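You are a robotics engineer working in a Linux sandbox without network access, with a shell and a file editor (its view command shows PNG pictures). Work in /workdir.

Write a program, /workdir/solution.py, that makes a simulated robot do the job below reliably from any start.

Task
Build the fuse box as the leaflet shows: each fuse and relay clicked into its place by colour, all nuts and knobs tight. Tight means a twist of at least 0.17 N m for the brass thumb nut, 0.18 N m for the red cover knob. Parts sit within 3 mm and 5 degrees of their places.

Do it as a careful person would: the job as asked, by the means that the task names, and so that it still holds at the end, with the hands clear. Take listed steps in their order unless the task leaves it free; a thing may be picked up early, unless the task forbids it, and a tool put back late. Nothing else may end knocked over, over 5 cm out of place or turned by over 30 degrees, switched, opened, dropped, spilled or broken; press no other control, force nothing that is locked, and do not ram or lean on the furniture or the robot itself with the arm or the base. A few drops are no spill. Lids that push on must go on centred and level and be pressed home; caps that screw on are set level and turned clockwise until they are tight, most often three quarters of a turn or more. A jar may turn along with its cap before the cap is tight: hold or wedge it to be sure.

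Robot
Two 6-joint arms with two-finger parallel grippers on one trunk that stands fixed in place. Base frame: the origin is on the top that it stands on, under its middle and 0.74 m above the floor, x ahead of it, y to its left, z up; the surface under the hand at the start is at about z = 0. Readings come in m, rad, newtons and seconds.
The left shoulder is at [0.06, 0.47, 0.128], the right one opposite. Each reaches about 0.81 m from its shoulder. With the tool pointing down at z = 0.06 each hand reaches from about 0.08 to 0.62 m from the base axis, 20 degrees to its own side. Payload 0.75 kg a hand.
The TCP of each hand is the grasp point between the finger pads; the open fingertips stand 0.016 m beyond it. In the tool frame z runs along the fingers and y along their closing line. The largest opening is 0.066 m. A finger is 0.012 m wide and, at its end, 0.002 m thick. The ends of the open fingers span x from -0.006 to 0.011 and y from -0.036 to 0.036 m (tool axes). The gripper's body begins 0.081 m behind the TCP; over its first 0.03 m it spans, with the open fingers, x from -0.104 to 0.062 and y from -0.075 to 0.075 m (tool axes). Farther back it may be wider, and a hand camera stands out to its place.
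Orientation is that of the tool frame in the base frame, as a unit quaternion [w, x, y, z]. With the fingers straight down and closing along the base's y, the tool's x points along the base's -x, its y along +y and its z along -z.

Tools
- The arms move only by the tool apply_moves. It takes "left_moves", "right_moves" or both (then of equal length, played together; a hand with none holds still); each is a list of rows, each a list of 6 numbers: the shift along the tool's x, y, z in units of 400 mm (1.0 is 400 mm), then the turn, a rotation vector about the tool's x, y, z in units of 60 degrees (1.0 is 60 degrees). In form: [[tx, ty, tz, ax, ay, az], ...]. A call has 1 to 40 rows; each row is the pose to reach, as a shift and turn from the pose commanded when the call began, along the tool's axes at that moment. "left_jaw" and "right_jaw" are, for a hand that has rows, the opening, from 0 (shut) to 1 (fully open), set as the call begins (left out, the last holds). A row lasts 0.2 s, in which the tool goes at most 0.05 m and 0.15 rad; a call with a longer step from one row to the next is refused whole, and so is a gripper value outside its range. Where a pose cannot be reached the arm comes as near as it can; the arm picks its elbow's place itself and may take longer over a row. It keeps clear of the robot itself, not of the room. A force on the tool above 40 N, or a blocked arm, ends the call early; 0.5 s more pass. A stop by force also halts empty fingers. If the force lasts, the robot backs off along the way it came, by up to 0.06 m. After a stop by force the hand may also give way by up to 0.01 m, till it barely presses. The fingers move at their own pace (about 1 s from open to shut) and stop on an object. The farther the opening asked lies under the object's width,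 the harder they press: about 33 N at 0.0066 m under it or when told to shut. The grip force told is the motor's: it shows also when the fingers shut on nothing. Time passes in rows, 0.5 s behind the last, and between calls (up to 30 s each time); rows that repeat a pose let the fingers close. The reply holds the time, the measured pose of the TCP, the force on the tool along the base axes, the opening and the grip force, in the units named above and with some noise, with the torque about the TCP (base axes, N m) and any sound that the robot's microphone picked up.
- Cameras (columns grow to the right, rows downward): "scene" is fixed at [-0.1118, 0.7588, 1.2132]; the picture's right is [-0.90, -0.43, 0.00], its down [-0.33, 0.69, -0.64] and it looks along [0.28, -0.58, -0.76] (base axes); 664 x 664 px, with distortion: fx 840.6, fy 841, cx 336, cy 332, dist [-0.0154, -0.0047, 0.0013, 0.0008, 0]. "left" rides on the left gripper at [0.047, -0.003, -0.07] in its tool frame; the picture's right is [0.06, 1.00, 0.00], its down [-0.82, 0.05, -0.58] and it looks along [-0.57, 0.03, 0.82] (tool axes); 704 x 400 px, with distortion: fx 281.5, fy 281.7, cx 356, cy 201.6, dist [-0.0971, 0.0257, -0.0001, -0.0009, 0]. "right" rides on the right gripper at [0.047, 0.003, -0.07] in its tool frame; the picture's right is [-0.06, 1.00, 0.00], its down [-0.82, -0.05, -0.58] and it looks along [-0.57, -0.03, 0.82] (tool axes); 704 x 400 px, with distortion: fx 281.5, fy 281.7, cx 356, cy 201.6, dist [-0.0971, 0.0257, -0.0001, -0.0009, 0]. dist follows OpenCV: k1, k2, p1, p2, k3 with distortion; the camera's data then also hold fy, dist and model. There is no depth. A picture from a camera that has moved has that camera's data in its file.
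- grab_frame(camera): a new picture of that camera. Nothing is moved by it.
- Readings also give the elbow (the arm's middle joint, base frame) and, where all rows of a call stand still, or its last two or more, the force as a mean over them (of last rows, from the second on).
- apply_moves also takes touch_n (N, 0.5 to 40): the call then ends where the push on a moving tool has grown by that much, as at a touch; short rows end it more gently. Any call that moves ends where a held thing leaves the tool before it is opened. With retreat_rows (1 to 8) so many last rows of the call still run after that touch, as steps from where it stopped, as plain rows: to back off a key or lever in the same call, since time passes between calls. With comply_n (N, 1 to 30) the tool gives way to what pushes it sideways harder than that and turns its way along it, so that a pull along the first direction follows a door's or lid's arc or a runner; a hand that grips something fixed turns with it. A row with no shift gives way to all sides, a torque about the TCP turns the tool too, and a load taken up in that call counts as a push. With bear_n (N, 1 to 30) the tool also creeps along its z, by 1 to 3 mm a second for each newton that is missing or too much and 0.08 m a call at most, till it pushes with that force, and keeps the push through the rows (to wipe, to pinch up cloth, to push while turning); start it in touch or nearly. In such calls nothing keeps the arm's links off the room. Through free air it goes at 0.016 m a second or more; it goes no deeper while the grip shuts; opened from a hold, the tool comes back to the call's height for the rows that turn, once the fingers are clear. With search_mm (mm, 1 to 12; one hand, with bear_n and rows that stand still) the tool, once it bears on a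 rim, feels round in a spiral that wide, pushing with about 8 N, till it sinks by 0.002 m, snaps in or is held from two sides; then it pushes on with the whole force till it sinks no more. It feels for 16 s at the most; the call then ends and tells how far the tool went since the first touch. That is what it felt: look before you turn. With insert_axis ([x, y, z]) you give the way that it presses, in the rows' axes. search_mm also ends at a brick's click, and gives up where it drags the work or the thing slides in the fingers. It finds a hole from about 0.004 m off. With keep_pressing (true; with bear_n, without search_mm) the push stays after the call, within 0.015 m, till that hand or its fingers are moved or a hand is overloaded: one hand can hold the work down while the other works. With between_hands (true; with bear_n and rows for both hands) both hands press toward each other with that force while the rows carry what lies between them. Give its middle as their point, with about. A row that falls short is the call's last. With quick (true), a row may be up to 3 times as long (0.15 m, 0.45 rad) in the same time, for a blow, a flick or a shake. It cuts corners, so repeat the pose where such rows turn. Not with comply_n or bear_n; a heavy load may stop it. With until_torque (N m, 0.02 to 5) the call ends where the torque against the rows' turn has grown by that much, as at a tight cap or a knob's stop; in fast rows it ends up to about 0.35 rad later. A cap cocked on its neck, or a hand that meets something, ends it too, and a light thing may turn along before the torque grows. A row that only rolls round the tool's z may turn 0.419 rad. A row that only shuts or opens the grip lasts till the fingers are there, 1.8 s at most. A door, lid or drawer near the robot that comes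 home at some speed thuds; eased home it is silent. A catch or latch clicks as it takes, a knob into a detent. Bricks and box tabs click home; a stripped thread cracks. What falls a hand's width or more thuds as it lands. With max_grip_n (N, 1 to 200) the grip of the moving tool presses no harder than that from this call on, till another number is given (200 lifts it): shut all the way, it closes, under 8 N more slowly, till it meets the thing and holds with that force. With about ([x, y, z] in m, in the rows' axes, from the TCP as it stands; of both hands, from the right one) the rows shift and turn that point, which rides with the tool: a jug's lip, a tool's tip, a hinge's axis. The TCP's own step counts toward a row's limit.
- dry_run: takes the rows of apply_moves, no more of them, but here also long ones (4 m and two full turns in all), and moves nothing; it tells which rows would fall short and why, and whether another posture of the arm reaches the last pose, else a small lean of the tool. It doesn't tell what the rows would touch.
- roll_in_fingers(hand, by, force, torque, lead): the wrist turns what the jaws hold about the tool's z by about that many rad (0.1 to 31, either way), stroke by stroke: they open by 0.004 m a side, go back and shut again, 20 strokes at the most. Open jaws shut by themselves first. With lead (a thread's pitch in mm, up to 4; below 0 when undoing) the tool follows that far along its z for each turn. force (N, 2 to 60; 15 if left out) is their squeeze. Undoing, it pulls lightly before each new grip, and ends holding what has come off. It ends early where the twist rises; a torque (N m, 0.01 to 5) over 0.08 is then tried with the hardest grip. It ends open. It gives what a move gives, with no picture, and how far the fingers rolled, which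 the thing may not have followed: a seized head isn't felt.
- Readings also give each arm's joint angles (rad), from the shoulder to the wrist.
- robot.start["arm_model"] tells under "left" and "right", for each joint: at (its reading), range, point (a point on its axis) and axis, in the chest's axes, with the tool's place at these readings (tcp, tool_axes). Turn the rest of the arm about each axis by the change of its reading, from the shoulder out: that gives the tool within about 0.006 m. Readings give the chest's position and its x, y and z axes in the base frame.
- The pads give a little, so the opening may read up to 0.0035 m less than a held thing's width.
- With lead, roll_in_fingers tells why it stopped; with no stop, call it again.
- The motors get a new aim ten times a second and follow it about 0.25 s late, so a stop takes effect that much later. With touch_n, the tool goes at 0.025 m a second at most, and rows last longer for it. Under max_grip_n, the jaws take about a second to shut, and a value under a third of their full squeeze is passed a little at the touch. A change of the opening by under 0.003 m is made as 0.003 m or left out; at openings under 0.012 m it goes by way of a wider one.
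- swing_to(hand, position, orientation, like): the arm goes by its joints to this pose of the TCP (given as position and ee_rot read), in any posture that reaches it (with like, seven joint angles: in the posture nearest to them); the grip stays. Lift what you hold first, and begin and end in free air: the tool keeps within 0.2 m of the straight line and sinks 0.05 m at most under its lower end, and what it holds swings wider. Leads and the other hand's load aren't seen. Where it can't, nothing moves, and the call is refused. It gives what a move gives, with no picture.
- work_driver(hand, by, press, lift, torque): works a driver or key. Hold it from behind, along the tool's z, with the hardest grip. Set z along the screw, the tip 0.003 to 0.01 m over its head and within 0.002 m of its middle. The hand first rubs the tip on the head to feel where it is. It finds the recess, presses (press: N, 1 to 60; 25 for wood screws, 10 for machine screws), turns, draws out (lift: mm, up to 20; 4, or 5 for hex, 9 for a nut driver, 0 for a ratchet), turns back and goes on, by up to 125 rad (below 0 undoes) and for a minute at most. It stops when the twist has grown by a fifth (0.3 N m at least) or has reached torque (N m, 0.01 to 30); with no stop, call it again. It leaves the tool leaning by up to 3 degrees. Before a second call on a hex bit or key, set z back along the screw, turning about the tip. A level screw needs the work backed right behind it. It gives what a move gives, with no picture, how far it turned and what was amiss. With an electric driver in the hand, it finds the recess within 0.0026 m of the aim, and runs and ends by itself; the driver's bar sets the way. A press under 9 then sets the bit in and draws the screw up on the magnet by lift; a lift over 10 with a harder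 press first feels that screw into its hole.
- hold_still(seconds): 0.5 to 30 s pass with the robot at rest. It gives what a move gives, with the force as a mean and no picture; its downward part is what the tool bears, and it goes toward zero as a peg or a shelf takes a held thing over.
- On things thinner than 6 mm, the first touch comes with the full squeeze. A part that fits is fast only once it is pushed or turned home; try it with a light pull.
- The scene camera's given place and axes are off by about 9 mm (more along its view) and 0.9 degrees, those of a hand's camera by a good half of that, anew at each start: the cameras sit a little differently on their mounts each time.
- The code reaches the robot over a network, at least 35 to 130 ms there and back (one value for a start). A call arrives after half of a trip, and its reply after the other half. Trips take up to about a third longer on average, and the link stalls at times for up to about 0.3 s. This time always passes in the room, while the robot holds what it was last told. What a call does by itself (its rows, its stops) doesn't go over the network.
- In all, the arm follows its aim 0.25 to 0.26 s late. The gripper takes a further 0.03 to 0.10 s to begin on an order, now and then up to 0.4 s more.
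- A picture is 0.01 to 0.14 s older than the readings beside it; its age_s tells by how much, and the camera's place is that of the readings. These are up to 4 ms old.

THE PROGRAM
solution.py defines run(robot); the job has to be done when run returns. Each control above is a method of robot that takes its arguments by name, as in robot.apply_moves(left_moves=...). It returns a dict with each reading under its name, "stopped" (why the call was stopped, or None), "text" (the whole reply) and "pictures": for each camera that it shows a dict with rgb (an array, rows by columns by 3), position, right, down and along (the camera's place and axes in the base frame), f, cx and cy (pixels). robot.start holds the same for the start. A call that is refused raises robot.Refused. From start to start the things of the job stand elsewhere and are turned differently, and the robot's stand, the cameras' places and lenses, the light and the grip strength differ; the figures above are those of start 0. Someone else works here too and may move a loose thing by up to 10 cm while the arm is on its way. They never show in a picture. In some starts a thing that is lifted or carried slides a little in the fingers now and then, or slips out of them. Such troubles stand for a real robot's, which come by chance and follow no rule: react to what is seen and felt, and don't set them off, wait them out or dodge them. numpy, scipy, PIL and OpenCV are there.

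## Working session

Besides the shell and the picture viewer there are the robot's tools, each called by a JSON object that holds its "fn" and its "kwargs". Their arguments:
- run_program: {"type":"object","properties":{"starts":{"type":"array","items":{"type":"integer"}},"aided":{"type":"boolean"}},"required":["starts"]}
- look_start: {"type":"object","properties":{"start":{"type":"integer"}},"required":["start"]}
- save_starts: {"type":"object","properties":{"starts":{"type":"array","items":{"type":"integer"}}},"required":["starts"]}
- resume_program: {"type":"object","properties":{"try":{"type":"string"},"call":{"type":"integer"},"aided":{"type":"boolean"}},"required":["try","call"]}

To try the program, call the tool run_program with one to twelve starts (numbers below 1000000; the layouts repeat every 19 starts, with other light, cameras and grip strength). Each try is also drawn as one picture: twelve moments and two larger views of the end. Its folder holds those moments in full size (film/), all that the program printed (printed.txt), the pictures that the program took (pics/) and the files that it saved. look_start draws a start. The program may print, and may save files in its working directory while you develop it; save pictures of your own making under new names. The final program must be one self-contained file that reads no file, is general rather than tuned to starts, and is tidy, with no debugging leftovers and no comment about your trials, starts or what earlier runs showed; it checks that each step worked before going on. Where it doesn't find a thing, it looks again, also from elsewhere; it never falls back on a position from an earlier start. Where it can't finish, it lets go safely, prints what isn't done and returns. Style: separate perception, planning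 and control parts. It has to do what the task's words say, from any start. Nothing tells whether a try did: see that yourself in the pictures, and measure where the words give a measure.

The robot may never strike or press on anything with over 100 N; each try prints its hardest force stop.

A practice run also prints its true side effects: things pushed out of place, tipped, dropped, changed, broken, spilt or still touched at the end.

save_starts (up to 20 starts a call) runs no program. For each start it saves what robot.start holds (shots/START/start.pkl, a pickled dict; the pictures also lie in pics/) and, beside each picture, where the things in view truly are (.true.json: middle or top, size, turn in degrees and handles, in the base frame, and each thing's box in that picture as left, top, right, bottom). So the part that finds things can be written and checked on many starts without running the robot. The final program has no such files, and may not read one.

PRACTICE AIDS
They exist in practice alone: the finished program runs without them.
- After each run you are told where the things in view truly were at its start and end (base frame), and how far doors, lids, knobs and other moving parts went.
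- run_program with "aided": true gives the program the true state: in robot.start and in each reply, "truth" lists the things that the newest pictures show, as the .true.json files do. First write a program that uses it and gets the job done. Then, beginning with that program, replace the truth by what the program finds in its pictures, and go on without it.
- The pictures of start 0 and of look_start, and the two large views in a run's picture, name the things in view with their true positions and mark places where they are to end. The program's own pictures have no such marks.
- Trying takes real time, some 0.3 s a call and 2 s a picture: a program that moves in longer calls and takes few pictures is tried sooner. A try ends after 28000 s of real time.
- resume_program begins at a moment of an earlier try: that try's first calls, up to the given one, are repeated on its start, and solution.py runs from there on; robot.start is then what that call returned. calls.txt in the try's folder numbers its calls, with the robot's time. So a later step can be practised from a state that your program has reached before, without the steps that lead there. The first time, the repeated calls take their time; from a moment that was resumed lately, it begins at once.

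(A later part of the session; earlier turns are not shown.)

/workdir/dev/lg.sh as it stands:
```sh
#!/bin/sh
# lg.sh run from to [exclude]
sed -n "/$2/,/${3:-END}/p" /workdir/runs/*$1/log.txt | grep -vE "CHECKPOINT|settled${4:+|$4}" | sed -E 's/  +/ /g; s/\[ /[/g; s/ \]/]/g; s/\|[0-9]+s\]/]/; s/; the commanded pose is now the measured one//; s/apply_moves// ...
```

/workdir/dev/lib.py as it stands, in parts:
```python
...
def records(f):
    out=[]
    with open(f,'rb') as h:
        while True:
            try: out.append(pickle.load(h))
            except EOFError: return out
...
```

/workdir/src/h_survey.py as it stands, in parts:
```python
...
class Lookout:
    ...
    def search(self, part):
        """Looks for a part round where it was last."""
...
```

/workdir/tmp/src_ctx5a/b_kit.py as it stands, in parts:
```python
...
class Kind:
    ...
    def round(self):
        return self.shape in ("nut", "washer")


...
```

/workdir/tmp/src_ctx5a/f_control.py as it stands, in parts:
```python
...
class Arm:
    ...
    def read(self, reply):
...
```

{"fn": "run_program", "kwargs": {"starts": [40,41,46,47,48,49,50,51,52,53,54,55], "aided": true}}

```text
start 40: the program ran to its end; ended at 1132 s after 599 calls; force stops 0; side effects: none; picture: runs/015_start40/film.png
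truly, at the start (base frame, m): fuse box body middle [0.182, -0.123, 0.039], turned -77.0 degrees; main fuse middle [0.384, 0.112, 0.014], turned -80.0 degrees; flat washer middle [0.356, 0.153, 0.012], turned -78.0 degrees; flat washer middle [0.404, 0.184, 0.007], turned -92.0 degrees; clear cover middle [0.127, 0.221, 0.026], turned -73.0 degrees; red blade fuse middle [0.225, -0.442, 0.022], turned -90.0 degrees; yellow blade fuse middle [0.225, -0.302, 0.022], turned -90.0 degrees; green blade fuse middle [0.225, -0.498, 0.022], turned -90.0 degrees; orange blade fuse middle [0.225, -0.358, 0.022], turned -90.0 degrees; yellow blade fuse middle [0.225, -0.386, 0.022], turned -90.0 degrees; red blade fuse middle [0.225, -0.33, 0.022], turned -90.0 degrees; orange blade fuse middle [0.225, -0.47, 0.022], turned -90.0 degrees; green blade fuse middle [0.225, -0.414, 0.022], turned -90.0 degrees; grey power relay middle [0.295, -0.429, 0.024], turned -90.0 degrees; blue power relay middle [0.295, -0.313, 0.024], turned -90.0 degrees; blue power relay middle [0.295, -0.487, 0.024], turned -90.0 degrees
truly, at the end (base frame, m): fuse box body middle [0.174, -0.133, 0.039], turned -78.0 degrees; main fuse middle [0.156, -0.209, 0.041], turned -79.0 degrees; flat washer middle [0.18, -0.203, 0.04], turned 21.0 degrees; flat washer middle [0.131, -0.214, 0.04], turned -11.0 degrees; clear cover middle [0.127, 0.221, 0.026], turned -73.0 degrees; red blade fuse middle [0.225, -0.442, 0.022], turned -90.0 degrees; yellow blade fuse middle [0.225, -0.302, 0.022], turned -90.0 degrees; green blade fuse middle [0.225, -0.498, 0.022], turned -90.0 degrees; orange blade fuse middle [0.225, -0.358, 0.022], turned -90.0 degrees; yellow blade fuse middle [0.225, -0.386,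 0.022], turned -90.0 degrees; red blade fuse middle [0.225, -0.33, 0.022], turned -90.0 degrees; orange blade fuse middle [0.225, -0.47, 0.022], turned -90.0 degrees; green blade fuse middle [0.225, -0.414, 0.022], turned -90.0 degrees; blue power relay middle [0.295, -0.313, 0.024], turned -90.0 degrees; blue power relay middle [0.295, -0.487, 0.024], turned -90.0 degrees; white power relay middle [0.295, -0.371, 0.024], turned -90.0 degrees
part 1 (main fuse): the main fuse is not where it was
part 6 (grey relay): it does not go in
part 6 (grey relay): it does not go in
part 6 (grey relay): it does not go in
part 6 (grey relay): it does not go in
done 5 time 1132

start 41: the program ran to its end; ended at 1073 s after 572 calls; force stops 0; side effects: none; picture: runs/015_start41/film.png
truly, at the start (base frame, m): fuse box body middle [0.33, -0.132, 0.039], turned -101.0 degrees; main fuse middle [0.385, 0.059, 0.014], turned -92.0 degrees; flat washer middle [0.358, 0.095, 0.007], turned -89.0 degrees; flat washer middle [0.397, 0.096, 0.007], turned -87.0 degrees; clear cover middle [0.197, 0.176, 0.026], turned -85.0 degrees; red blade fuse middle [0.225, -0.492, 0.022], turned -90.0 degrees; yellow blade fuse middle [0.225, -0.352, 0.022], turned -90.0 degrees; green blade fuse middle [0.225, -0.548, 0.022], turned -90.0 degrees; orange blade fuse middle [0.225, -0.408, 0.022], turned -90.0 degrees; yellow blade fuse middle [0.225, -0.436, 0.022], turned -90.0 degrees; red blade fuse middle [0.225, -0.38, 0.022], turned -90.0 degrees; orange blade fuse middle [0.225, -0.52, 0.022], turned -90.0 degrees; green blade fuse middle [0.225, -0.464, 0.022], turned -90.0 degrees; grey power relay middle [0.295, -0.479, 0.024], turned -90.0 degrees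; blue power relay middle [0.295, -0.363, 0.024], turned -90.0 degrees; blue power relay middle [0.295, -0.537, 0.024], turned -90.0 degrees
truly, at the end (base frame, m): fuse box body middle [0.313, -0.142, 0.039], turned -107.0 degrees; main fuse middle [0.261, -0.2, 0.041], turned -109.0 degrees; flat washer middle [0.285, -0.208, 0.04], turned -61.0 degrees; clear cover middle [0.197, 0.176, 0.026], turned -85.0 degrees; red blade fuse middle [0.225, -0.492, 0.022], turned -90.0 degrees; yellow blade fuse middle [0.225, -0.352, 0.022], turned -90.0 degrees; green blade fuse middle [0.225, -0.548, 0.022], turned -90.0 degrees; orange blade fuse middle [0.225, -0.408, 0.022], turned -90.0 degrees; yellow blade fuse middle [0.225, -0.436, 0.022], turned -90.0 degrees; red blade fuse middle [0.225, -0.38, 0.022], turned -90.0 degrees; orange blade fuse middle [0.225, -0.52, 0.022], turned -90.0 degrees; green blade fuse middle [0.225, -0.464, 0.022], turned -90.0 degrees; grey power relay middle [0.161, -0.029, 0.019], turned 180.0 degrees; blue power relay middle [0.295, -0.363, 0.024], turned -90.0 degrees; blue power relay middle [0.295, -0.537, 0.024], turned -90.0 degrees; white power relay middle [0.295, -0.421, 0.024], turned -90.0 degrees
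part 6 (grey relay): it does not go in
part 6 (grey relay): it does not go in
part 6 (grey relay): it does not go in
part 6 (grey relay): it does not go in
done 5 time 1073

start 46: the program ran to its end; ended at 1033 s after 547 calls; force stops 0; side effects: none; picture: runs/015_start46/film.png
truly, at the start (base frame, m): fuse box body middle [0.329, -0.138, 0.039], turned -77.0 degrees; main fuse middle [0.38, 0.06, 0.014], turned -90.0 degrees; flat washer middle [0.368, 0.098, 0.007], turned -80.0 degrees; flat washer middle [0.402, 0.115, 0.016], turned -90.0 degrees; clear cover middle [0.196, 0.165, 0.026], turned -99.0 degrees; red blade fuse middle [0.225, -0.492, 0.022], turned -90.0 degrees; yellow blade fuse middle [0.225, -0.352, 0.022], turned -90.0 degrees; green blade fuse middle [0.225, -0.548, 0.022], turned -90.0 degrees; orange blade fuse middle [0.225, -0.408, 0.022], turned -90.0 degrees; yellow blade fuse middle [0.225, -0.436, 0.022], turned -90.0 degrees; red blade fuse middle [0.225, -0.38, 0.022], turned -90.0 degrees; orange blade fuse middle [0.225, -0.52, 0.022], turned -90.0 degrees; green blade fuse middle [0.225, -0.464, 0.022], turned -90.0 degrees; grey power relay middle [0.295, -0.479, 0.024], turned -90.0 degrees; blue power relay middle [0.295, -0.363, 0.024], turned -90.0 degrees; blue power relay middle [0.295, -0.537, 0.024], turned -90.0 degrees
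truly, at the end (base frame, m): fuse box body middle [0.325, -0.14, 0.039], turned -79.0 degrees; main fuse middle [0.306, -0.215, 0.041], turned -79.0 degrees; flat washer middle [0.28, -0.22, 0.04], turned -33.0 degrees; flat washer middle [0.33, -0.21, 0.04], turned -58.0 degrees; clear cover middle [0.196, 0.165, 0.026], turned -99.0 degrees; red blade fuse middle [0.225, -0.492, 0.022], turned -90.0 degrees; yellow blade fuse middle [0.225, -0.352, 0.022], turned -90.0 degrees; green blade fuse middle [0.225, -0.548, 0.022], turned -90.0 degrees; orange blade fuse middle [0.225, -0.408, 0.022], turned -90.0 degrees; yellow blade fuse middle [0.225, -0.436, 0.022], turned -90.0 degrees; red blade fuse middle [0.225, -0.38, 0.022], turned -90.0 degrees; orange blade fuse middle [0.225, -0.52, 0.022], turned -90.0 degrees; green blade fuse middle [0.225, -0.464, 0.022], turned -90.0 degrees; grey power relay middle [0.155, -0.021, 0.019], turned 179.0 degrees; blue power relay middle [0.295, -0.363, 0.024], turned -90.0 degrees; blue power relay middle [0.295, -0.537, 0.024], turned -90.0 degrees
part 6 (grey relay): it does not go in
part 6 (grey relay): it does not go in
part 6 (grey relay): it does not go in
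part 6 (grey relay): it does not go in
done 5 time 1033

start 47: the program ran to its end; ended at 514 s after 223 calls; force stops 1, the hardest at 52 N; side effects: fb nut0 is still touched; picture: runs/015_start47/film.png
truly, at the start (base frame, m): fuse box body middle [0.242, -0.075, 0.039], turned -80.0 degrees; main fuse middle [0.376, 0.168, 0.014], turned -88.0 degrees; flat washer middle [0.358, 0.215, 0.016], turned -90.0 degrees; flat washer middle [0.402, 0.215, 0.016], turned -90.0 degrees; clear cover middle [0.208, 0.225, 0.026], turned -84.0 degrees; red blade fuse middle [0.225, -0.392, 0.022], turned -90.0 degrees; yellow blade fuse middle [0.225, -0.252, 0.022], turned -90.0 degrees; green blade fuse middle [0.225, -0.448, 0.022], turned -90.0 degrees; orange blade fuse middle [0.225, -0.308, 0.022], turned -90.0 degrees; yellow blade fuse middle [0.225, -0.336, 0.022], turned -90.0 degrees; red blade fuse middle [0.225, -0.28, 0.022], turned -90.0 degrees; orange blade fuse middle [0.225, -0.42, 0.022], turned -90.0 degrees; green blade fuse middle [0.225, -0.364, 0.022], turned -90.0 degrees; grey power relay middle [0.295, -0.379, 0.024], turned -90.0 degrees; blue power relay middle [0.295, -0.263, 0.024], turned -90.0 degrees; blue power relay middle [0.295, -0.437, 0.024], turned -90.0 degrees
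truly, at the end (base frame, m): fuse box body middle [0.242, -0.075, 0.039], turned -80.0 degrees; main fuse middle [0.222, -0.151, 0.041], turned -80.0 degrees; flat washer middle [0.196, -0.156, 0.04], turned -70.0 degrees; flat washer middle [0.246, -0.147, 0.04], turned -72.0 degrees; clear cover middle [0.175, 0.177, 0.026], turned -98.0 degrees; red blade fuse middle [0.225, -0.392, 0.022], turned -90.0 degrees; yellow blade fuse middle [0.225, -0.252, 0.022], turned -90.0 degrees; green blade fuse middle [0.225, -0.448, 0.022], turned -90.0 degrees; orange blade fuse middle [0.225, -0.308, 0.022], turned -90.0 degrees; yellow blade fuse middle [0.225, -0.336, 0.022], turned -90.0 degrees; red blade fuse middle [0.225, -0.28, 0.022], turned -90.0 degrees; orange blade fuse middle [0.225, -0.42, 0.022], turned -90.0 degrees; green blade fuse middle [0.225, -0.364, 0.022], turned -90.0 degrees; grey power relay middle [0.295, -0.379, 0.024], turned -90.0 degrees; blue power relay middle [0.295, -0.263, 0.024], turned -90.0 degrees; blue power relay middle [0.295, -0.437, 0.024], turned -90.0 degrees
part 4 (brass nut): stopped in row 5 (left hand): the force on the tool passed its limit at 52 N (the readings are from after the stop); the commanded pose is now the measured one
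part 4 (brass nut): it does not show in the fingers
part 4 (brass nut): the brass nut was not found
part 4 (brass nut): the brass nut was not found
done 3 time 514

start 48: the program ran to its end; ended at 1083 s after 589 calls; force stops 0; side effects: none; picture: runs/015_start48/film.png
truly, at the start (base frame, m): fuse box body middle [0.261, -0.068, 0.039], turned -80.0 degrees; main fuse middle [0.381, 0.172, 0.014], turned -79.0 degrees; flat washer middle [0.358, 0.215, 0.016], turned -90.0 degrees; flat washer middle [0.402, 0.215, 0.016], turned -90.0 degrees; clear cover middle [0.234, 0.228, 0.026], turned -103.0 degrees; red blade fuse middle [0.225, -0.392, 0.022], turned -90.0 degrees; yellow blade fuse middle [0.225, -0.252, 0.022], turned -90.0 degrees; green blade fuse middle [0.225, -0.448, 0.022], turned -90.0 degrees; orange blade fuse middle [0.225, -0.308, 0.022], turned -90.0 degrees; yellow blade fuse middle [0.225, -0.336, 0.022], turned -90.0 degrees; red blade fuse middle [0.225, -0.28, 0.022], turned -90.0 degrees; orange blade fuse middle [0.225, -0.42, 0.022], turned -90.0 degrees; green blade fuse middle [0.225, -0.364, 0.022], turned -90.0 degrees; grey power relay middle [0.295, -0.379, 0.024], turned -90.0 degrees; blue power relay middle [0.295, -0.263, 0.024], turned -90.0 degrees; blue power relay middle [0.295, -0.437, 0.024], turned -90.0 degrees
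truly, at the end (base frame, m): fuse box body middle [0.254, -0.072, 0.039], turned -83.0 degrees; main fuse middle [0.229, -0.147, 0.041], turned -83.0 degrees; flat washer middle [0.254, -0.144, 0.04], turned -60.0 degrees; clear cover middle [0.234, 0.228, 0.026], turned -103.0 degrees; red blade fuse middle [0.225, -0.392, 0.022], turned -90.0 degrees; yellow blade fuse middle [0.225, -0.252, 0.022], turned -90.0 degrees; green blade fuse middle [0.225, -0.448, 0.022], turned -90.0 degrees; orange blade fuse middle [0.225, -0.308, 0.022], turned -90.0 degrees; yellow blade fuse middle [0.225, -0.336, 0.022], turned -90.0 degrees; red blade fuse middle [0.225, -0.28, 0.022], turned -90.0 degrees; orange blade fuse middle [0.225, -0.42, 0.022], turned -90.0 degrees; green blade fuse middle [0.225, -0.364, 0.022], turned -90.0 degrees; grey power relay middle [0.113, -0.09, 0.019], turned -179.0 degrees; blue power relay middle [0.295, -0.263, 0.024], turned -90.0 degrees; blue power relay middle [0.295, -0.437, 0.024], turned -90.0 degrees; white power relay middle [0.295, -0.321, 0.024], turned -90.0 degrees
part 6 (grey relay): it does not go in
part 6 (grey relay): it does not go in
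part 6 (grey relay): it does not go in
part 6 (grey relay): it does not go in
done 5 time 1082

start 49: the program ran to its end; ended at 1590 s after 845 calls; force stops 0; side effects: none; picture: runs/015_start49/film.png
truly, at the start (base frame, m): fuse box body middle [0.213, -0.139, 0.039], turned -102.0 degrees; main fuse middle [0.375, 0.079, 0.014], turned -88.0 degrees; flat washer middle [0.354, 0.127, 0.012], turned -98.0 degrees; flat washer middle [0.402, 0.115, 0.016], turned -90.0 degrees; clear cover middle [0.152, 0.156, 0.026], turned -82.0 degrees; red blade fuse middle [0.225, -0.492, 0.022], turned -90.0 degrees; yellow blade fuse middle [0.225, -0.352, 0.022], turned -90.0 degrees; green blade fuse middle [0.225, -0.548, 0.022], turned -90.0 degrees; orange blade fuse middle [0.225, -0.408, 0.022], turned -90.0 degrees; yellow blade fuse middle [0.225, -0.436, 0.022], turned -90.0 degrees; red blade fuse middle [0.225, -0.38, 0.022], turned -90.0 degrees; orange blade fuse middle [0.225, -0.52, 0.022], turned -90.0 degrees; green blade fuse middle [0.225, -0.464, 0.022], turned -90.0 degrees; grey power relay middle [0.295, -0.479, 0.024], turned -90.0 degrees; blue power relay middle [0.295, -0.363, 0.024], turned -90.0 degrees; blue power relay middle [0.295, -0.537, 0.024], turned -90.0 degrees
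truly, at the end (base frame, m): fuse box body middle [0.202, -0.141, 0.039], turned -103.0 degrees; main fuse middle [0.153, -0.202, 0.041], turned -103.0 degrees; clear cover middle [0.169, -0.133, 0.056], turned -103.0 degrees; red blade fuse middle [0.145, -0.126, 0.03], turned -103.0 degrees; yellow blade fuse middle [0.159, -0.068, 0.03], turned -103.0 degrees; green blade fuse middle [0.139, -0.155, 0.03], turned -103.0 degrees; orange blade fuse middle [0.152, -0.097, 0.03], turned -103.0 degrees; yellow blade fuse middle [0.149, -0.112, 0.03], turned -103.0 degrees; red blade fuse middle [0.163, -0.053, 0.03], turned -103.0 degrees; orange blade fuse middle [0.143, -0.141, 0.03], turned -103.0 degrees; green blade fuse middle [0.156, -0.082, 0.03], turned -103.0 degrees; grey power relay middle [0.21, -0.068, 0.032], turned -103.0 degrees; blue power relay middle [0.203, -0.1, 0.032], turned -103.0 degrees; blue power relay middle [0.196, -0.131, 0.032], turned -103.0 degrees; white power relay middle [0.188, -0.162, 0.032], turned -103.0 degrees; brass thumb nut middle [0.128, -0.197, 0.048], turned -31.0 degrees
part 3 (washer): the fingers missed the washer
part 17 (green fuse): stopped in row 11 (right hand): the arm was blocked (arm near the robot's body); the commanded pose is now the measured one
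done 20 time 1590

start 50: the program ran to its end; ended at 1071 s after 572 calls; force stops 0; side effects: none; picture: runs/015_start50/film.png
truly, at the start (base frame, m): fuse box body middle [0.23, -0.068, 0.039], turned -81.0 degrees; main fuse middle [0.385, 0.123, 0.014], turned -100.0 degrees; flat washer middle [0.358, 0.165, 0.016], turned -90.0 degrees; flat washer middle [0.402, 0.165, 0.016], turned -90.0 degrees; clear cover middle [0.137, 0.225, 0.026], turned -111.0 degrees; red blade fuse middle [0.225, -0.442, 0.022], turned -90.0 degrees; yellow blade fuse middle [0.225, -0.302, 0.022], turned -90.0 degrees; green blade fuse middle [0.225, -0.498, 0.022], turned -90.0 degrees; orange blade fuse middle [0.225, -0.358, 0.022], turned -90.0 degrees; yellow blade fuse middle [0.225, -0.386, 0.022], turned -90.0 degrees; red blade fuse middle [0.225, -0.33, 0.022], turned -90.0 degrees; orange blade fuse middle [0.225, -0.47, 0.022], turned -90.0 degrees; green blade fuse middle [0.225, -0.414, 0.022], turned -90.0 degrees; grey power relay middle [0.295, -0.429, 0.024], turned -90.0 degrees; blue power relay middle [0.295, -0.313, 0.024], turned -90.0 degrees; blue power relay middle [0.295, -0.487, 0.024], turned -90.0 degrees
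truly, at the end (base frame, m): fuse box body middle [0.221, -0.079, 0.039], turned -85.0 degrees; main fuse middle [0.195, -0.152, 0.041], turned -85.0 degrees; clear cover middle [0.137, 0.225, 0.026], turned -111.0 degrees; red blade fuse middle [0.225, -0.442, 0.022], turned -90.0 degrees; yellow blade fuse middle [0.225, -0.302, 0.022], turned -90.0 degrees; green blade fuse middle [0.225, -0.498, 0.022], turned -90.0 degrees; orange blade fuse middle [0.225, -0.358, 0.022], turned -90.0 degrees; yellow blade fuse middle [0.225, -0.386, 0.022], turned -90.0 degrees; red blade fuse middle [0.225, -0.33, 0.022], turned -90.0 degrees; orange blade fuse middle [0.225, -0.47, 0.022], turned -90.0 degrees; green blade fuse middle [0.225, -0.414, 0.022], turned -90.0 degrees; grey power relay middle [0.367, 0.004, 0.019], turned -179.0 degrees; blue power relay middle [0.295, -0.313, 0.024], turned -90.0 degrees; blue power relay middle [0.295, -0.487, 0.024], turned -90.0 degrees; white power relay middle [0.295, -0.371, 0.024], turned -90.0 degrees; brass thumb nut middle [0.168, -0.156, 0.048], turned -58.0 degrees
part 6 (grey relay): it does not go in
part 6 (grey relay): it does not go in
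part 6 (grey relay): it does not go in
part 6 (grey relay): it does not go in
done 5 time 1071

start 51: the program ran to its end; ended at 2046 s after 1194 calls; force stops 0; side effects: none; picture: runs/015_start51/film.png
truly, at the start (base frame, m): fuse box body middle [0.329, -0.042, 0.039], turned -94.0 degrees; main fuse middle [0.383, 0.173, 0.014], turned -97.0 degrees; flat washer middle [0.358, 0.215, 0.016], turned -90.0 degrees; flat washer middle [0.402, 0.215, 0.016], turned -90.0 degrees; clear cover middle [0.217, 0.257, 0.026], turned -79.0 degrees; red blade fuse middle [0.225, -0.392, 0.022], turned -90.0 degrees; yellow blade fuse middle [0.225, -0.252, 0.022], turned -90.0 degrees; green blade fuse middle [0.225, -0.448, 0.022], turned -90.0 degrees; orange blade fuse middle [0.225, -0.308, 0.022], turned -90.0 degrees; yellow blade fuse middle [0.225, -0.336, 0.022], turned -90.0 degrees; red blade fuse middle [0.225, -0.28, 0.022], turned -90.0 degrees; orange blade fuse middle [0.225, -0.42, 0.022], turned -90.0 degrees; green blade fuse middle [0.225, -0.364, 0.022], turned -90.0 degrees; grey power relay middle [0.295, -0.379, 0.024], turned -90.0 degrees; blue power relay middle [0.295, -0.263, 0.024], turned -90.0 degrees; blue power relay middle [0.295, -0.437, 0.024], turned -90.0 degrees
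truly, at the end (base frame, m): fuse box body middle [0.215, -0.018, 0.039], turned -39.0 degrees; main fuse middle [0.248, -0.089, 0.041], turned -40.0 degrees; flat washer middle [0.232, -0.108, 0.04], turned -19.0 degrees; flat washer middle [0.264, -0.069, 0.04], turned -19.0 degrees; clear cover middle [0.217, 0.258, 0.026], turned -79.0 degrees; red blade fuse middle [0.176, -0.061, 0.03], turned -39.0 degrees; yellow blade fuse middle [0.13, -0.023, 0.03], turned -39.0 degrees; green blade fuse middle [0.199, -0.08, 0.03], turned -39.0 degrees; orange blade fuse middle [0.153, -0.042, 0.03], turned -39.0 degrees; yellow blade fuse middle [0.165, -0.052, 0.03], turned -39.0 degrees; red blade fuse middle [0.118, -0.014, 0.03], turned -39.0 degrees; orange blade fuse middle [0.188, -0.071, 0.03], turned -39.0 degrees; green blade fuse middle [0.141, -0.033, 0.03], turned -39.0 degrees; grey power relay middle [0.153, 0.022, 0.033], turned -39.0 degrees; blue power relay middle [0.178, 0.002, 0.032], turned -39.0 degrees; blue power relay middle [0.203, -0.019, 0.032], turned -39.0 degrees
part 11 (yellow fuse): it does not go in
part 11 (yellow fuse): it does not go in
part 11 (yellow fuse): it does not go in
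part 13 (orange fuse): it does not go in
part 18 (cover): it does not go in
part 18 (cover): it does not go in
part 18 (cover): it does not go in
part 18 (cover): it is out of the arm's reach
done 17 time 2046

start 52: the program ran to its end; ended at 1008 s after 548 calls; force stops 0; side effects: none; picture: runs/015_start52/film.png
truly, at the start (base frame, m): fuse box body middle [0.247, -0.135, 0.039], turned -75.0 degrees; main fuse middle [0.38, 0.069, 0.014], turned -97.0 degrees; flat washer middle [0.358, 0.115, 0.016], turned -90.0 degrees; flat washer middle [0.402, 0.115, 0.016], turned -90.0 degrees; clear cover middle [0.174, 0.167, 0.026], turned -102.0 degrees; red blade fuse middle [0.225, -0.492, 0.022], turned -90.0 degrees; yellow blade fuse middle [0.225, -0.352, 0.022], turned -90.0 degrees; green blade fuse middle [0.225, -0.548, 0.022], turned -90.0 degrees; orange blade fuse middle [0.225, -0.408, 0.022], turned -90.0 degrees; yellow blade fuse middle [0.225, -0.436, 0.022], turned -90.0 degrees; red blade fuse middle [0.225, -0.38, 0.022], turned -90.0 degrees; orange blade fuse middle [0.225, -0.52, 0.022], turned -90.0 degrees; green blade fuse middle [0.225, -0.464, 0.022], turned -90.0 degrees; grey power relay middle [0.295, -0.479, 0.024], turned -90.0 degrees; blue power relay middle [0.295, -0.363, 0.024], turned -90.0 degrees; blue power relay middle [0.295, -0.537, 0.024], turned -90.0 degrees
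truly, at the end (base frame, m): fuse box body middle [0.239, -0.139, 0.039], turned -79.0 degrees; main fuse middle [0.219, -0.215, 0.041], turned -79.0 degrees; clear cover middle [0.174, 0.167, 0.026], turned -102.0 degrees; red blade fuse middle [0.225, -0.492, 0.022], turned -90.0 degrees; yellow blade fuse middle [0.225, -0.352, 0.022], turned -90.0 degrees; green blade fuse middle [0.225, -0.548, 0.022], turned -90.0 degrees; orange blade fuse middle [0.225, -0.408, 0.022], turned -90.0 degrees; yellow blade fuse middle [0.225, -0.436, 0.022], turned -90.0 degrees; red blade fuse middle [0.225, -0.38, 0.022], turned -90.0 degrees; orange blade fuse middle [0.225, -0.52, 0.022], turned -90.0 degrees; green blade fuse middle [0.225, -0.464, 0.022], turned -90.0 degrees; grey power relay middle [0.304, -0.002, 0.019], turned 179.0 degrees; blue power relay middle [0.295, -0.363, 0.024], turned -90.0 degrees; blue power relay middle [0.295, -0.537, 0.024], turned -90.0 degrees; white power relay middle [0.295, -0.421, 0.024], turned -90.0 degrees; brass thumb nut middle [0.244, -0.211, 0.048], turned -38.0 degrees
part 6 (grey relay): it does not go in
part 6 (grey relay): it does not go in
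part 6 (grey relay): it does not go in
part 6 (grey relay): it does not go in
done 5 time 1008

start 53: the program ran to its end; ended at 465 s after 197 calls; force stops 0; side effects: none; picture: runs/015_start53/film.png
truly, at the start (base frame, m): fuse box body middle [0.317, -0.143, 0.039], turned -115.0 degrees; main fuse middle [0.385, 0.067, 0.014], turned -82.0 degrees; flat washer middle [0.358, 0.115, 0.016], turned -90.0 degrees; flat washer middle [0.402, 0.115, 0.016], turned -90.0 degrees; clear cover middle [0.23, 0.197, 0.026], turned -75.0 degrees; red blade fuse middle [0.225, -0.492, 0.022], turned -90.0 degrees; yellow blade fuse middle [0.225, -0.352, 0.022], turned -90.0 degrees; green blade fuse middle [0.225, -0.548, 0.022], turned -90.0 degrees; orange blade fuse middle [0.225, -0.408, 0.022], turned -90.0 degrees; yellow blade fuse middle [0.225, -0.436, 0.022], turned -90.0 degrees; red blade fuse middle [0.225, -0.38, 0.022], turned -90.0 degrees; orange blade fuse middle [0.225, -0.52, 0.022], turned -90.0 degrees; green blade fuse middle [0.225, -0.464, 0.022], turned -90.0 degrees; grey power relay middle [0.295, -0.479, 0.024], turned -90.0 degrees; blue power relay middle [0.295, -0.363, 0.024], turned -90.0 degrees; blue power relay middle [0.295, -0.537, 0.024], turned -90.0 degrees
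truly, at the end (base frame, m): fuse box body middle [0.317, -0.143, 0.039], turned -115.0 degrees; main fuse middle [0.255, -0.192, 0.041], turned -115.0 degrees; flat washer middle [0.358, 0.115, 0.016], turned -90.0 degrees; flat washer middle [0.137, -0.06, 0.009], turned -40.0 degrees; clear cover middle [0.24, 0.279, 0.026], turned -76.0 degrees; red blade fuse middle [0.225, -0.492, 0.022], turned -90.0 degrees; yellow blade fuse middle [0.225, -0.352, 0.022], turned -90.0 degrees; green blade fuse middle [0.225, -0.548, 0.022], turned -90.0 degrees; orange blade fuse middle [0.225, -0.408, 0.022], turned -90.0 degrees; yellow blade fuse middle [0.225, -0.436, 0.022], turned -90.0 degrees; red blade fuse middle [0.225, -0.38, 0.022], turned -90.0 degrees; orange blade fuse middle [0.225, -0.52, 0.022], turned -90.0 degrees; green blade fuse middle [0.225, -0.464, 0.022], turned -90.0 degrees; grey power relay middle [0.295, -0.479, 0.024], turned -90.0 degrees; blue power relay middle [0.295, -0.363, 0.024], turned -90.0 degrees; blue power relay middle [0.295, -0.537, 0.024], turned -90.0 degrees
part 2 (washer): stopped in row 7 (right hand): the held thing left the tool; the commanded pose is now the measured one
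part 2 (washer): the washer was not found
part 2 (washer): the washer was not found
part 2 (washer): the washer was not found
done 1 time 465

start 54: the program ran to its end; ended at 1079 s after 587 calls; force stops 0; side effects: none; picture: runs/015_start54/film.png
truly, at the start (base frame, m): fuse box body middle [0.31, -0.124, 0.039], turned -83.0 degrees; main fuse middle [0.377, 0.073, 0.014], turned -87.0 degrees; flat washer middle [0.35, 0.129, 0.007], turned -84.0 degrees; flat washer middle [0.408, 0.13, 0.007], turned -95.0 degrees; clear cover middle [0.172, 0.186, 0.026], turned -107.0 degrees; red blade fuse middle [0.225, -0.492, 0.022], turned -90.0 degrees; yellow blade fuse middle [0.225, -0.352, 0.022], turned -90.0 degrees; green blade fuse middle [0.225, -0.548, 0.022], turned -90.0 degrees; orange blade fuse middle [0.225, -0.408, 0.022], turned -90.0 degrees; yellow blade fuse middle [0.225, -0.436, 0.022], turned -90.0 degrees; red blade fuse middle [0.225, -0.38, 0.022], turned -90.0 degrees; orange blade fuse middle [0.225, -0.52, 0.022], turned -90.0 degrees; green blade fuse middle [0.225, -0.464, 0.022], turned -90.0 degrees; grey power relay middle [0.295, -0.479, 0.024], turned -90.0 degrees; blue power relay middle [0.295, -0.363, 0.024], turned -90.0 degrees; blue power relay middle [0.295, -0.537, 0.024], turned -90.0 degrees
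truly, at the end (base frame, m): fuse box body middle [0.303, -0.13, 0.039], turned -87.0 degrees; main fuse middle [0.273, -0.202, 0.041], turned -87.0 degrees; flat washer middle [0.299, -0.201, 0.04], turned -22.0 degrees; clear cover middle [0.172, 0.186, 0.026], turned -107.0 degrees; red blade fuse middle [0.225, -0.492, 0.022], turned -90.0 degrees; yellow blade fuse middle [0.225, -0.352, 0.022], turned -90.0 degrees; green blade fuse middle [0.225, -0.548, 0.022], turned -90.0 degrees; orange blade fuse middle [0.225, -0.408, 0.022], turned -90.0 degrees; yellow blade fuse middle [0.225, -0.436, 0.022], turned -90.0 degrees; red blade fuse middle [0.225, -0.38, 0.022], turned -90.0 degrees; orange blade fuse middle [0.225, -0.52, 0.022], turned -90.0 degrees; green blade fuse middle [0.225, -0.464, 0.022], turned -90.0 degrees; grey power relay middle [0.151, -0.001, 0.019], turned -179.0 degrees; blue power relay middle [0.295, -0.363, 0.024], turned -90.0 degrees; blue power relay middle [0.295, -0.537, 0.024], turned -90.0 degrees; white power relay middle [0.295, -0.421, 0.024], turned -90.0 degrees
part 6 (grey relay): it does not go in
part 6 (grey relay): it does not go in
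part 6 (grey relay): it does not go in
part 6 (grey relay): it does not go in
done 5 time 1079

start 55: the program ran to its end; ended at 1041 s after 562 calls; force stops 0; side effects: none; picture: runs/015_start55/film.png
truly, at the start (base frame, m): fuse box body middle [0.297, -0.072, 0.039], turned -84.0 degrees; main fuse middle [0.38, 0.166, 0.014], turned -88.0 degrees; flat washer middle [0.358, 0.231, 0.007], turned -76.0 degrees; flat washer middle [0.402, 0.215, 0.016], turned -90.0 degrees; clear cover middle [0.234, 0.246, 0.026], turned -87.0 degrees; red blade fuse middle [0.225, -0.392, 0.022], turned -90.0 degrees; yellow blade fuse middle [0.225, -0.252, 0.022], turned -90.0 degrees; green blade fuse middle [0.225, -0.448, 0.022], turned -90.0 degrees; orange blade fuse middle [0.225, -0.308, 0.022], turned -90.0 degrees; yellow blade fuse middle [0.225, -0.336, 0.022], turned -90.0 degrees; red blade fuse middle [0.225, -0.28, 0.022], turned -90.0 degrees; orange blade fuse middle [0.225, -0.42, 0.022], turned -90.0 degrees; green blade fuse middle [0.225, -0.364, 0.022], turned -90.0 degrees; grey power relay middle [0.295, -0.379, 0.024], turned -90.0 degrees; blue power relay middle [0.295, -0.263, 0.024], turned -90.0 degrees; blue power relay middle [0.295, -0.437, 0.024], turned -90.0 degrees
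truly, at the end (base frame, m): fuse box body middle [0.289, -0.077, 0.039], turned -88.0 degrees; main fuse middle [0.258, -0.149, 0.041], turned -87.0 degrees; flat washer middle [0.283, -0.148, 0.04], turned -28.0 degrees; clear cover middle [0.234, 0.246, 0.026], turned -87.0 degrees; red blade fuse middle [0.225, -0.392, 0.022], turned -90.0 degrees; yellow blade fuse middle [0.225, -0.252, 0.022], turned -90.0 degrees; green blade fuse middle [0.225, -0.448, 0.022], turned -90.0 degrees; orange blade fuse middle [0.225, -0.308, 0.022], turned -90.0 degrees; yellow blade fuse middle [0.225, -0.336, 0.022], turned -90.0 degrees; red blade fuse middle [0.225, -0.28, 0.022], turned -90.0 degrees; orange blade fuse middle [0.225, -0.42, 0.022], turned -90.0 degrees; green blade fuse middle [0.225, -0.364, 0.022], turned -90.0 degrees; grey power relay middle [0.278, -0.005, 0.032], turned -88.0 degrees; blue power relay middle [0.14, 0.001, 0.019], turned 180.0 degrees; blue power relay middle [0.295, -0.437, 0.024], turned -90.0 degrees; white power relay middle [0.295, -0.321, 0.024], turned -90.0 degrees
part 7 (blue relay): it does not go in
part 7 (blue relay): it does not go in
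part 7 (blue relay): it does not go in
part 7 (blue relay): it does not go in
done 6 time 1040
```

```bash
cd /workdir; dev/lg.sh 015_start46 "STEP part 6" "SETBACK" | cut -c1-130; dev/lg.sh 015_start55 "STEP part 6" "SETBACK" | cut -c1-130|head -40;
```

```text
[334|p63] STEP part 6 (grey relay) right 0.0 180.0
[336|p64] locate grey relay [295. -477.7 16.1 0. 0. -89.6] [0.54 1.42 0.08] 51 0.78
[341|p64] grasp grey relay tips [0.15 0.64 -0.74] w 0.027 26.9
[344|p65] hold [-0.1 -0.1 0.3 -0.2 -0.6 0.1] 63 0.97
[344|p65] box [290. -145.5 -0.5 -0.2 -0.1 -78.8] [-0.1 -0.4 -0.5] 108 0.96
[349|p65] dipped [-0.2 0.1 9.1 0.3 0.5 -0.1] [-0.7, -1.1, -1.5]
[350|p65] miss [-0.6 0.3 9.2 0.3 0.6 0.] [-0.7, -1.4, 0.5]
[359|p65] dipped [0.7 0.2 9.3 0.3 0.2 0.] [-1.7, -2.1, -1.9]
[360|p65] miss [0.2 0.3 10. 0.4 0.3 0.1] [0.6, 0.5, 1.5]
[369|p65] dipped [0.2 -0.4 10.7 -0.1 0.5 -0.1] [2.2, 2.7, -0.2]
[370|p65] miss [-0. -0.4 10.6 -0.1 0.6 -0.] [0.2, -0.2, 0.2]
[375|p65] dipped [0.9 0.1 10.4 0.5 -0. -0.2] [-1.9, -2.5, -2.8]
[376|p65] miss [0.9 0.1 10.7 0.5 -0.1 -0.] [-0.7, -1.5, 0.6]
[379|p65] dipped [-0.5 0.1 11.2 0.5 0.3 0.1] [-1.4, -2.5, -0.8]
[380|p65] miss [-0.4 -0. 11.1 0.5 0.3 0.2] [-0.9, -2.0, 1.1]
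[384|p65] dipped [-0.7 0.4 10.6 0.4 0.7 0.1] [-1.0, -1.4, -1.5]
[385|p65] miss [-0.8 0.4 10.8 0.4 0.7 0.2] [-0.4, 0.6, 1.3]
[394|p65] dipped [0.6 -0.1 10.9 0.5 0.2 0.2] [1.5, 1.6, 1.7]
[395|p65] miss [0.5 -0.1 11. 0.5 0.2 0.2] [-0.7, -0.6, -1.8]
[395|p65] SETBACK part 6 (grey relay) it does not go in
[349|p63] STEP part 6 (grey relay) right 0.0 180.0
[351|p64] locate grey relay [295.5 -377.4 16.1 0. 0.1 -90.5] [-1.06 -1.77 0.06] 50 0.77
[356|p64] grasp grey relay tips [-0.36 0.2 -0.76] w 0.0268 33.0
[359|p65] hold [0.2 -0.1 1.2 -0.3 -0.6 0.2] 64 0.99
[359|p65] box [255.8 -76.9 0.1 0.1 -0. -88.1] [-0.4 -0.3 -0.7] 110 0.96
[362|p65] dipped [0.1 0.3 9.6 0.3 0.6 -0.1] [1.5, 4.4, -0.4]
[365|p66] hold [-0.1 -0. 0.1 -0.1 0. 0.2] 62 0.95
[365|p66] box [255.7 -76.9 0.3 0. -0. -88.1] [0. -0.1 -0.] 100 0.97
[365|p66] in [0.2 0.4 7.1 0. 0.5 -0.1] [1.1, 0.9, -4.1]
[366|p66] <  None {'heard': 'snap'}
[366|p66] press 23 [3.1, 4.6, 21.1] [-0.11 -0.62 0.73]
[369|p66] STEP part 7 (blue relay) right 0.0 180.0
[371|p67] locate blue relay [295.3 -261.5 16. -0. 0.1 -89.9] [-1.23 -1.86 -0.02] 51 0.78
[375|p67] grasp blue relay tips [0.19 -0.27 0.68] w 0.0268 33.1
[378|p68] hold [-0.9 -0. 1.4 -0.1 -0.4 -0.1] 61 0.94
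[378|p68] box [255.8 -77.1 0.2 0. -0.1 -88.2] [0.2 0.1 -0.] 135 0.88
[382|p68] dipped [-0.5 -0.5 9.7 0.3 0.7 -0.] [-0.2, -1.8, 0.2]
[383|p68] miss [-0.7 -0.7 10.2 0.3 0.8 0.] [2.1, 1.8, 0.1]
[387|p68] dipped [1.7 -0.9 12.4 0.8 0.3 -0.4] [0.3, 0.4, 1.8]
[388|p68] miss [2.2 -1. 11.7 0.8 0.2 -0.5] [0.1, 0.7, 0.7]
[392|p68] dipped [-0.3 -0.1 9.6 1.2 1.2 -0.2] [-1.2, -2.7, -3.0]
[393|p68] miss [-0.6 -0.1 10.1 1.1 1.2 -0.1] [1.2, 2.4, -1.2]
[398|p68] dipped [1.5 -0.1 12.4 0.7 0.5 -0.3] [2.1, 1.7, 3.0]
[399|p68] miss [2. -0.2 11.7 0.7 0.5 -0.3] [-1.4, -1.5, -0.8]
[402|p68] dipped [0.9 -0.5 9.7 1. 1.4 0.] [-0.4, -2.0, -0.9]
[403|p68] miss [0.7 -0.8 10.2 1.1 1.7 -0.] [-4.7, -10.8, -3.3]
[407|p68] dipped [0.2 0.6 11.4 0.5 0.4 -0.] [-0.4, 1.1, -0.6]
[408|p68] miss [0.2 0.6 11.1 0.5 0.4 -0.] [1.5, 4.6, -0.1]
[410|p68] dipped [0.5 0.4 11.5 0.4 0.3 -0.] [1.3, 1.1, -0.4]
[411|p68] miss [0.4 0.3 10.9 0.4 0.4 -0.] [-0.6, 0.7, -0.9]
[411|p68] SETBACK part 7 (blue relay) it does not go in
```

```bash
cd /workdir; grep settled runs/015_start46/log.txt | sed -E 's/  +/ /g' | awk 'NR%3==0' | head -24 | cut -c1-140; cd dev; python3 - <<'EOF'
from lib import *
for n in records('/workdir/runs/015_start46/nudges.pkl'):
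    if 336<n['call']<=361: print(n['call'],(n['change']*1000).round(1),((n['got']-n['before'])*1000).round(1),n['off'],(n['lag'][:,1]*1000).round(1))
EOF
```

```text
[81|p29|214s] settled 3 [0.21 0.17 0.47] [ 0. 0. 0. -0.47 -0.14 0. 0. 0. 0. 0.47 -0.14 0. ]
[114|p34|280s] settled 1 [-0.32 0.04 0.58] [ 0. -0.31 0. -0.47 -0.05 0. 0. 0.31 0. 0.47 -0.23 0. ]
[153|p39|355s] settled 7 [-0.35 0.07 0.67] [ 0. -1.01 0. -0.47 -0.01 0. 0. 1.01 0. 0.47 0.41 0. ]
[187|p44|424s] settled 4 [0.55 0.08 1.12] [ 0. -1.01 0. -0.84 0.26 0. 0. 1.01 0. 0.84 -0.75 0. ]
[212|p48|469s] settled 2 [-0.01 -0.44 0.41] [ 0. -1. 0. -0.2 1.8 0. 0. 1. 0. 1.27 0.2 0. ]
[234|p51|511s] settled 3 [0.81 0.15 0.24] [ 0. -0.42 0. -0.47 1.14 0. 0. 1.09 0. 1.54 0.86 0. ]
[266|p54|582s] settled 1 [-0.23 0.03 -0.06] [ 0. -0.81 0. -0.45 1.14 0. 0. 1.48 0. 1.52 0.86 0. ]
[293|p58|627s] settled 1 [0.55 0.36 0.78] [ 0. -1.16 0. -1.53 1.04 0.24 0. 1.84 0. 2. 0.97 0.24]
[312|p61|664s] settled 1 [-0.38 -0.05 -0.43] [ 0. -1.15 0. -1.53 1.42 0.24 0. 1.82 0. 2. 0.59 0.24]
[339|p64|719s] settled 1 [ 0.63 0.55 -0.28] [ 0. -1.43 0. -1. 0.56 0.24 0. 2.1 0. 2. 1.45 0.24]
[368|p65|764s] settled 7 [ 0.35 -0.23 0.58] [ 0. 1.68 0. -0.93 -1.23 0.38 0. 5. 0. 1.13 0.62 0.1 ]
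[383|p65|786s] settled 3 [-0.37 0.01 0.35] [ 0.32 1.09 0. -0.6 0.1 0.4 0.32 2.59 0. 0.54 0.19 0.08]
[412|p66|828s] settled 6 [ 0.05 -0.46 -0.17] [ 0.32 1.65 0. -0.49 1.52 0.4 0.32 2.77 0. 0.44 1.19 0.08]
[426|p66|848s] settled 2 [-0.2 0.09 -0.53] [ 0.32 0.92 0. -0.86 1.36 0.86 0.32 1.76 0. -0.34 1.04 -0.38]
[451|p67|885s] settled 4 [ 0.19 -0.15 0.6 ] [ 0.32 1.95 0. -0.02 0.93 -0. 0.32 1.55 0. 0.5 1.06 0.48]
[468|p67|909s] settled 3 [ 0.23 -0.1 -0.07] [ 0.32 2.69 0. 0.39 0.88 -0.48 0.32 2.27 0. 0.47 0.56 0.96]
[483|p67|930s] settled 4 [ 0.14 0.25 -0.53] [-0.17 2.54 0. 0.39 1.28 -1.33 0.93 2.39 0. 0.47 1.36 1.78]
[505|p68|963s] settled 7 [ 0.23 -0.32 0.28] [-0.38 3.28 0. 0.39 2. -0.73 1.13 2.01 0. -0.13 1.2 2. ]
[533|p68|1004s] settled 5 [ 0.41 -0.03 0.11] [-0.19 2.94 0. -1.16 2. -0.23 0.95 2.75 0. -0.2 0.88 1.49]
339 [ 0.  -0.   0.  -4.7  0.   0. ] [-0.1 -0.4  0.1 -1.2 -0.8  0.3] False [6.1 8.1]
340 [ 0.  13.6  0.   0.   0.   0. ] [ 0.1 17.   0.  -1.8  0.1  3.5] False [6.1 8.1]
346 [ 0.  -5.3  0.  -1.9  0.  -0. ] [ 0.3 -2.   0.  -3.2 -1.2  0.5] False [16.7 14.2]
347 [ 0.  -3.3  0.   0.   0.  -0. ] [ 0.3 -3.  -0.3 -0.9 -0.3  1.9] False [17.2 14.7]
348 [ 0.  -0.   0.   0.   2.2 -0. ] [-0.2  0.1  0.2  0.1  1.9  1.7] False [17.2 14.7]
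349 [ 0.  12.5  0.   0.   0.   0. ] [ 0.3 10.2 -0.   0.6 -0.8 -1.8] False [17.2 14.7]
350 [0.  7.5 0.  0.  0.  0. ] [ 0.2  1.8  0.   0.2 -0.5 -1.7] False [17.3 14.8]
351 [  0.  -10.2   0.    0.   -1.9  -0. ] [-0.1 -0.2  0.  -0.1  0.  -2.3] False [17.3 14.8]
352 [  0.  -10.1   0.    0.   -2.    0. ] [-0.4 -1.   0.4  0.6 -0.6 -0.8] False [17.9 15.4]
353 [ 0.  -9.3  0.   2.  -1.9  0. ] [-1.5 -8.6  0.   3.3 -6.1  0.7] False [18.5 16. ]
354 [ 0.  -0.   0.   2.1  4.1 -0. ] [ 0.2  0.3 -0.1  1.9  7.1  0.3] False [18.6 16.1]
355 [ 0.  -0.   0.  -0.  -2.8 -0. ] [ 0.  -0.5  0.   0.1 -7.7 -0.5] False [18.5 16.1]
356 [ 0.  -0.   0.  -0.   4.9 -0. ] [-0.3  0.2 -0.5 -0.4  3.2  0.4] False [18.6 16.1]
357 [ 0.  -0.   0.   0.   2.3 -0. ] [ 0.  -0.1 -0.  -0.   0.1 -0. ] False [18.6 16.1]
358 [ 0.  -0.   0.   0.   2.3 -0. ] [ 0.2 -0.2  0.1 -1.1  0.2  0.2] False [18.6 16.1]
359 [ 0.  12.8  0.   0.   0.   0. ] [ 1.3 10.1 -0.2  0.7 -0.3 -0.1] False [18.6 16.1]
360 [0.  7.5 0.  0.  0.  0. ] [ 0.1  1.2 -0.9 -0.2  1.6 -1.6] False [18.6 16.1]
361 [ 0.  -8.5  0.  -3.7 -0.   0. ] [ 1.  -0.4  0.  -3.1 -0.2  0.2] False [18.6 16.1]
```

```bash
cd /workdir/dev; python3 - <<'EOF'
from lib import *
import re
# j2 nudges: first settle after each take_aim (free air) for blocks, vs sink nudges
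for s in (40,41,46,48,50,52,54,55,49,51):
    r=f'/workdir/runs/015_start{s}'; N={n['call']:n for n in records(r+'/nudges.pkl')}; L=open(r+'/log.txt').read()
    L=L[L.index('STEP part 6'):]
    a=int(re.search(r'\[(\d+)\|p\d+\|\d+s\]\s+hold',L).group(1)); m=re.search(r'\[(\d+)\|p\d+\|\d+s\]\s+dipped \[([^\]]*)',L); b=int(m.group(1))
    f=lambda c:f"{N[c]['change'][1]*1000:.0f}>{(N[c]['got']-N[c]['before'])[1]*1000:.0f}"
    print(s,'lever',round(N[b]['J'][2,1],2),'lag',(N[b]['lag'][:,1]*1000).round(1),'free',[f(c) for c in range(a,b) if c in N and N[c]['change'][1]],'dip',f(b),m.group(2).split()[:3],'then',[f(c) for c in range(b+1,b+5) if c in N and N[c]['change'][1]])
EOF
cd ..; for s in 49 51; do echo $s; sed -n '/STEP part 6/,/STEP part 18/p' runs/015_start$s/log.txt | grep -E "STEP|miss| in \[|press|SETB" | awk '{ if ($2=="STEP") printf "\n%s:", $4; else if ($2=="press") printf " p%s", $3; else printf " %s", $2}'; echo; done
```

```text
40 lever -0.42 lag [17.  13.8] free ['-5>-4'] dip 15>12 ['0.3', '0.2', '9.6'] then ['8>3', '-10>-4', '-6>-4']
41 lever -0.48 lag [18.5 13. ] free [] dip 13>11 ['-0.2', '0.5', '9.5'] then ['7>1', '-9>-11', '12>7', '7>1']
46 lever -0.47 lag [17.2 14.7] free ['-5>-2', '-3>-3'] dip 13>10 ['-0.2', '0.1', '9.1'] then ['7>2', '-10>-0', '-10>-1', '-9>-9']
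48 lever -0.5 lag [19.4 14.9] free ['-4>-0', '-5>-5'] dip 10>7 ['-0.9', '0.6', '9.4'] then ['7>6', '7>7', '-10>-2']
50 lever -0.49 lag [19.1 14.4] free ['-3>-1'] dip 12>12 ['0.2', '-0.3', '9.6'] then ['7>2', '-9>-2', '-8>-1', '-8>-0']
52 lever -0.43 lag [15.7 14.9] free ['-6>-7'] dip 15>14 ['-0.2', '-0.', '9.3'] then ['8>5', '8>2', '-12>-0']
54 lever -0.47 lag [18.4 13.6] free [] dip 12>10 ['-0.3', '0.6', '9.1'] then ['7>2', '-10>-1', '-9>-0']
55 lever -0.52 lag [22.9 15.7] free ['3>2'] dip 13>11 ['0.1', '0.3', '9.6'] then ['7>0', '7>-0']
49 lever -0.42 lag [16.1 11.4] free [] dip 15>9 ['-0.5', '0.3', '10.1'] then ['8>4', '8>2', '-9>-1']
51 lever -0.49 lag [18.3 14.7] free [] dip 12>11 ['-0.', '0.2', '9.1'] then ['7>8']
49

6: miss in p23 p29
7: in p23 p29
8: in p23 p29
9: in p23 p29
10: in p23 p29 p33
11: in p23 p29
12: in p23 p29
13: in p23 p29
14: in p23 p29
15: in p23 p29
16: in p23 p29
17: SETBACK
17: in p23 p29
18:
51

6: in p23
7: in p23 p29
8: in p23
9: miss in p23
10: in p23 p29
11: miss miss miss miss miss miss SETBACK miss miss miss miss miss miss miss SETBACK miss miss miss miss miss miss miss SETBACK in p23 p29 p33
12: in p23 p29
13: miss miss miss miss miss miss miss SETBACK in p23 p29
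14: in p23 p29
15: in p23 p29
16: in p23 p29
17: in p23 p29
18:
```

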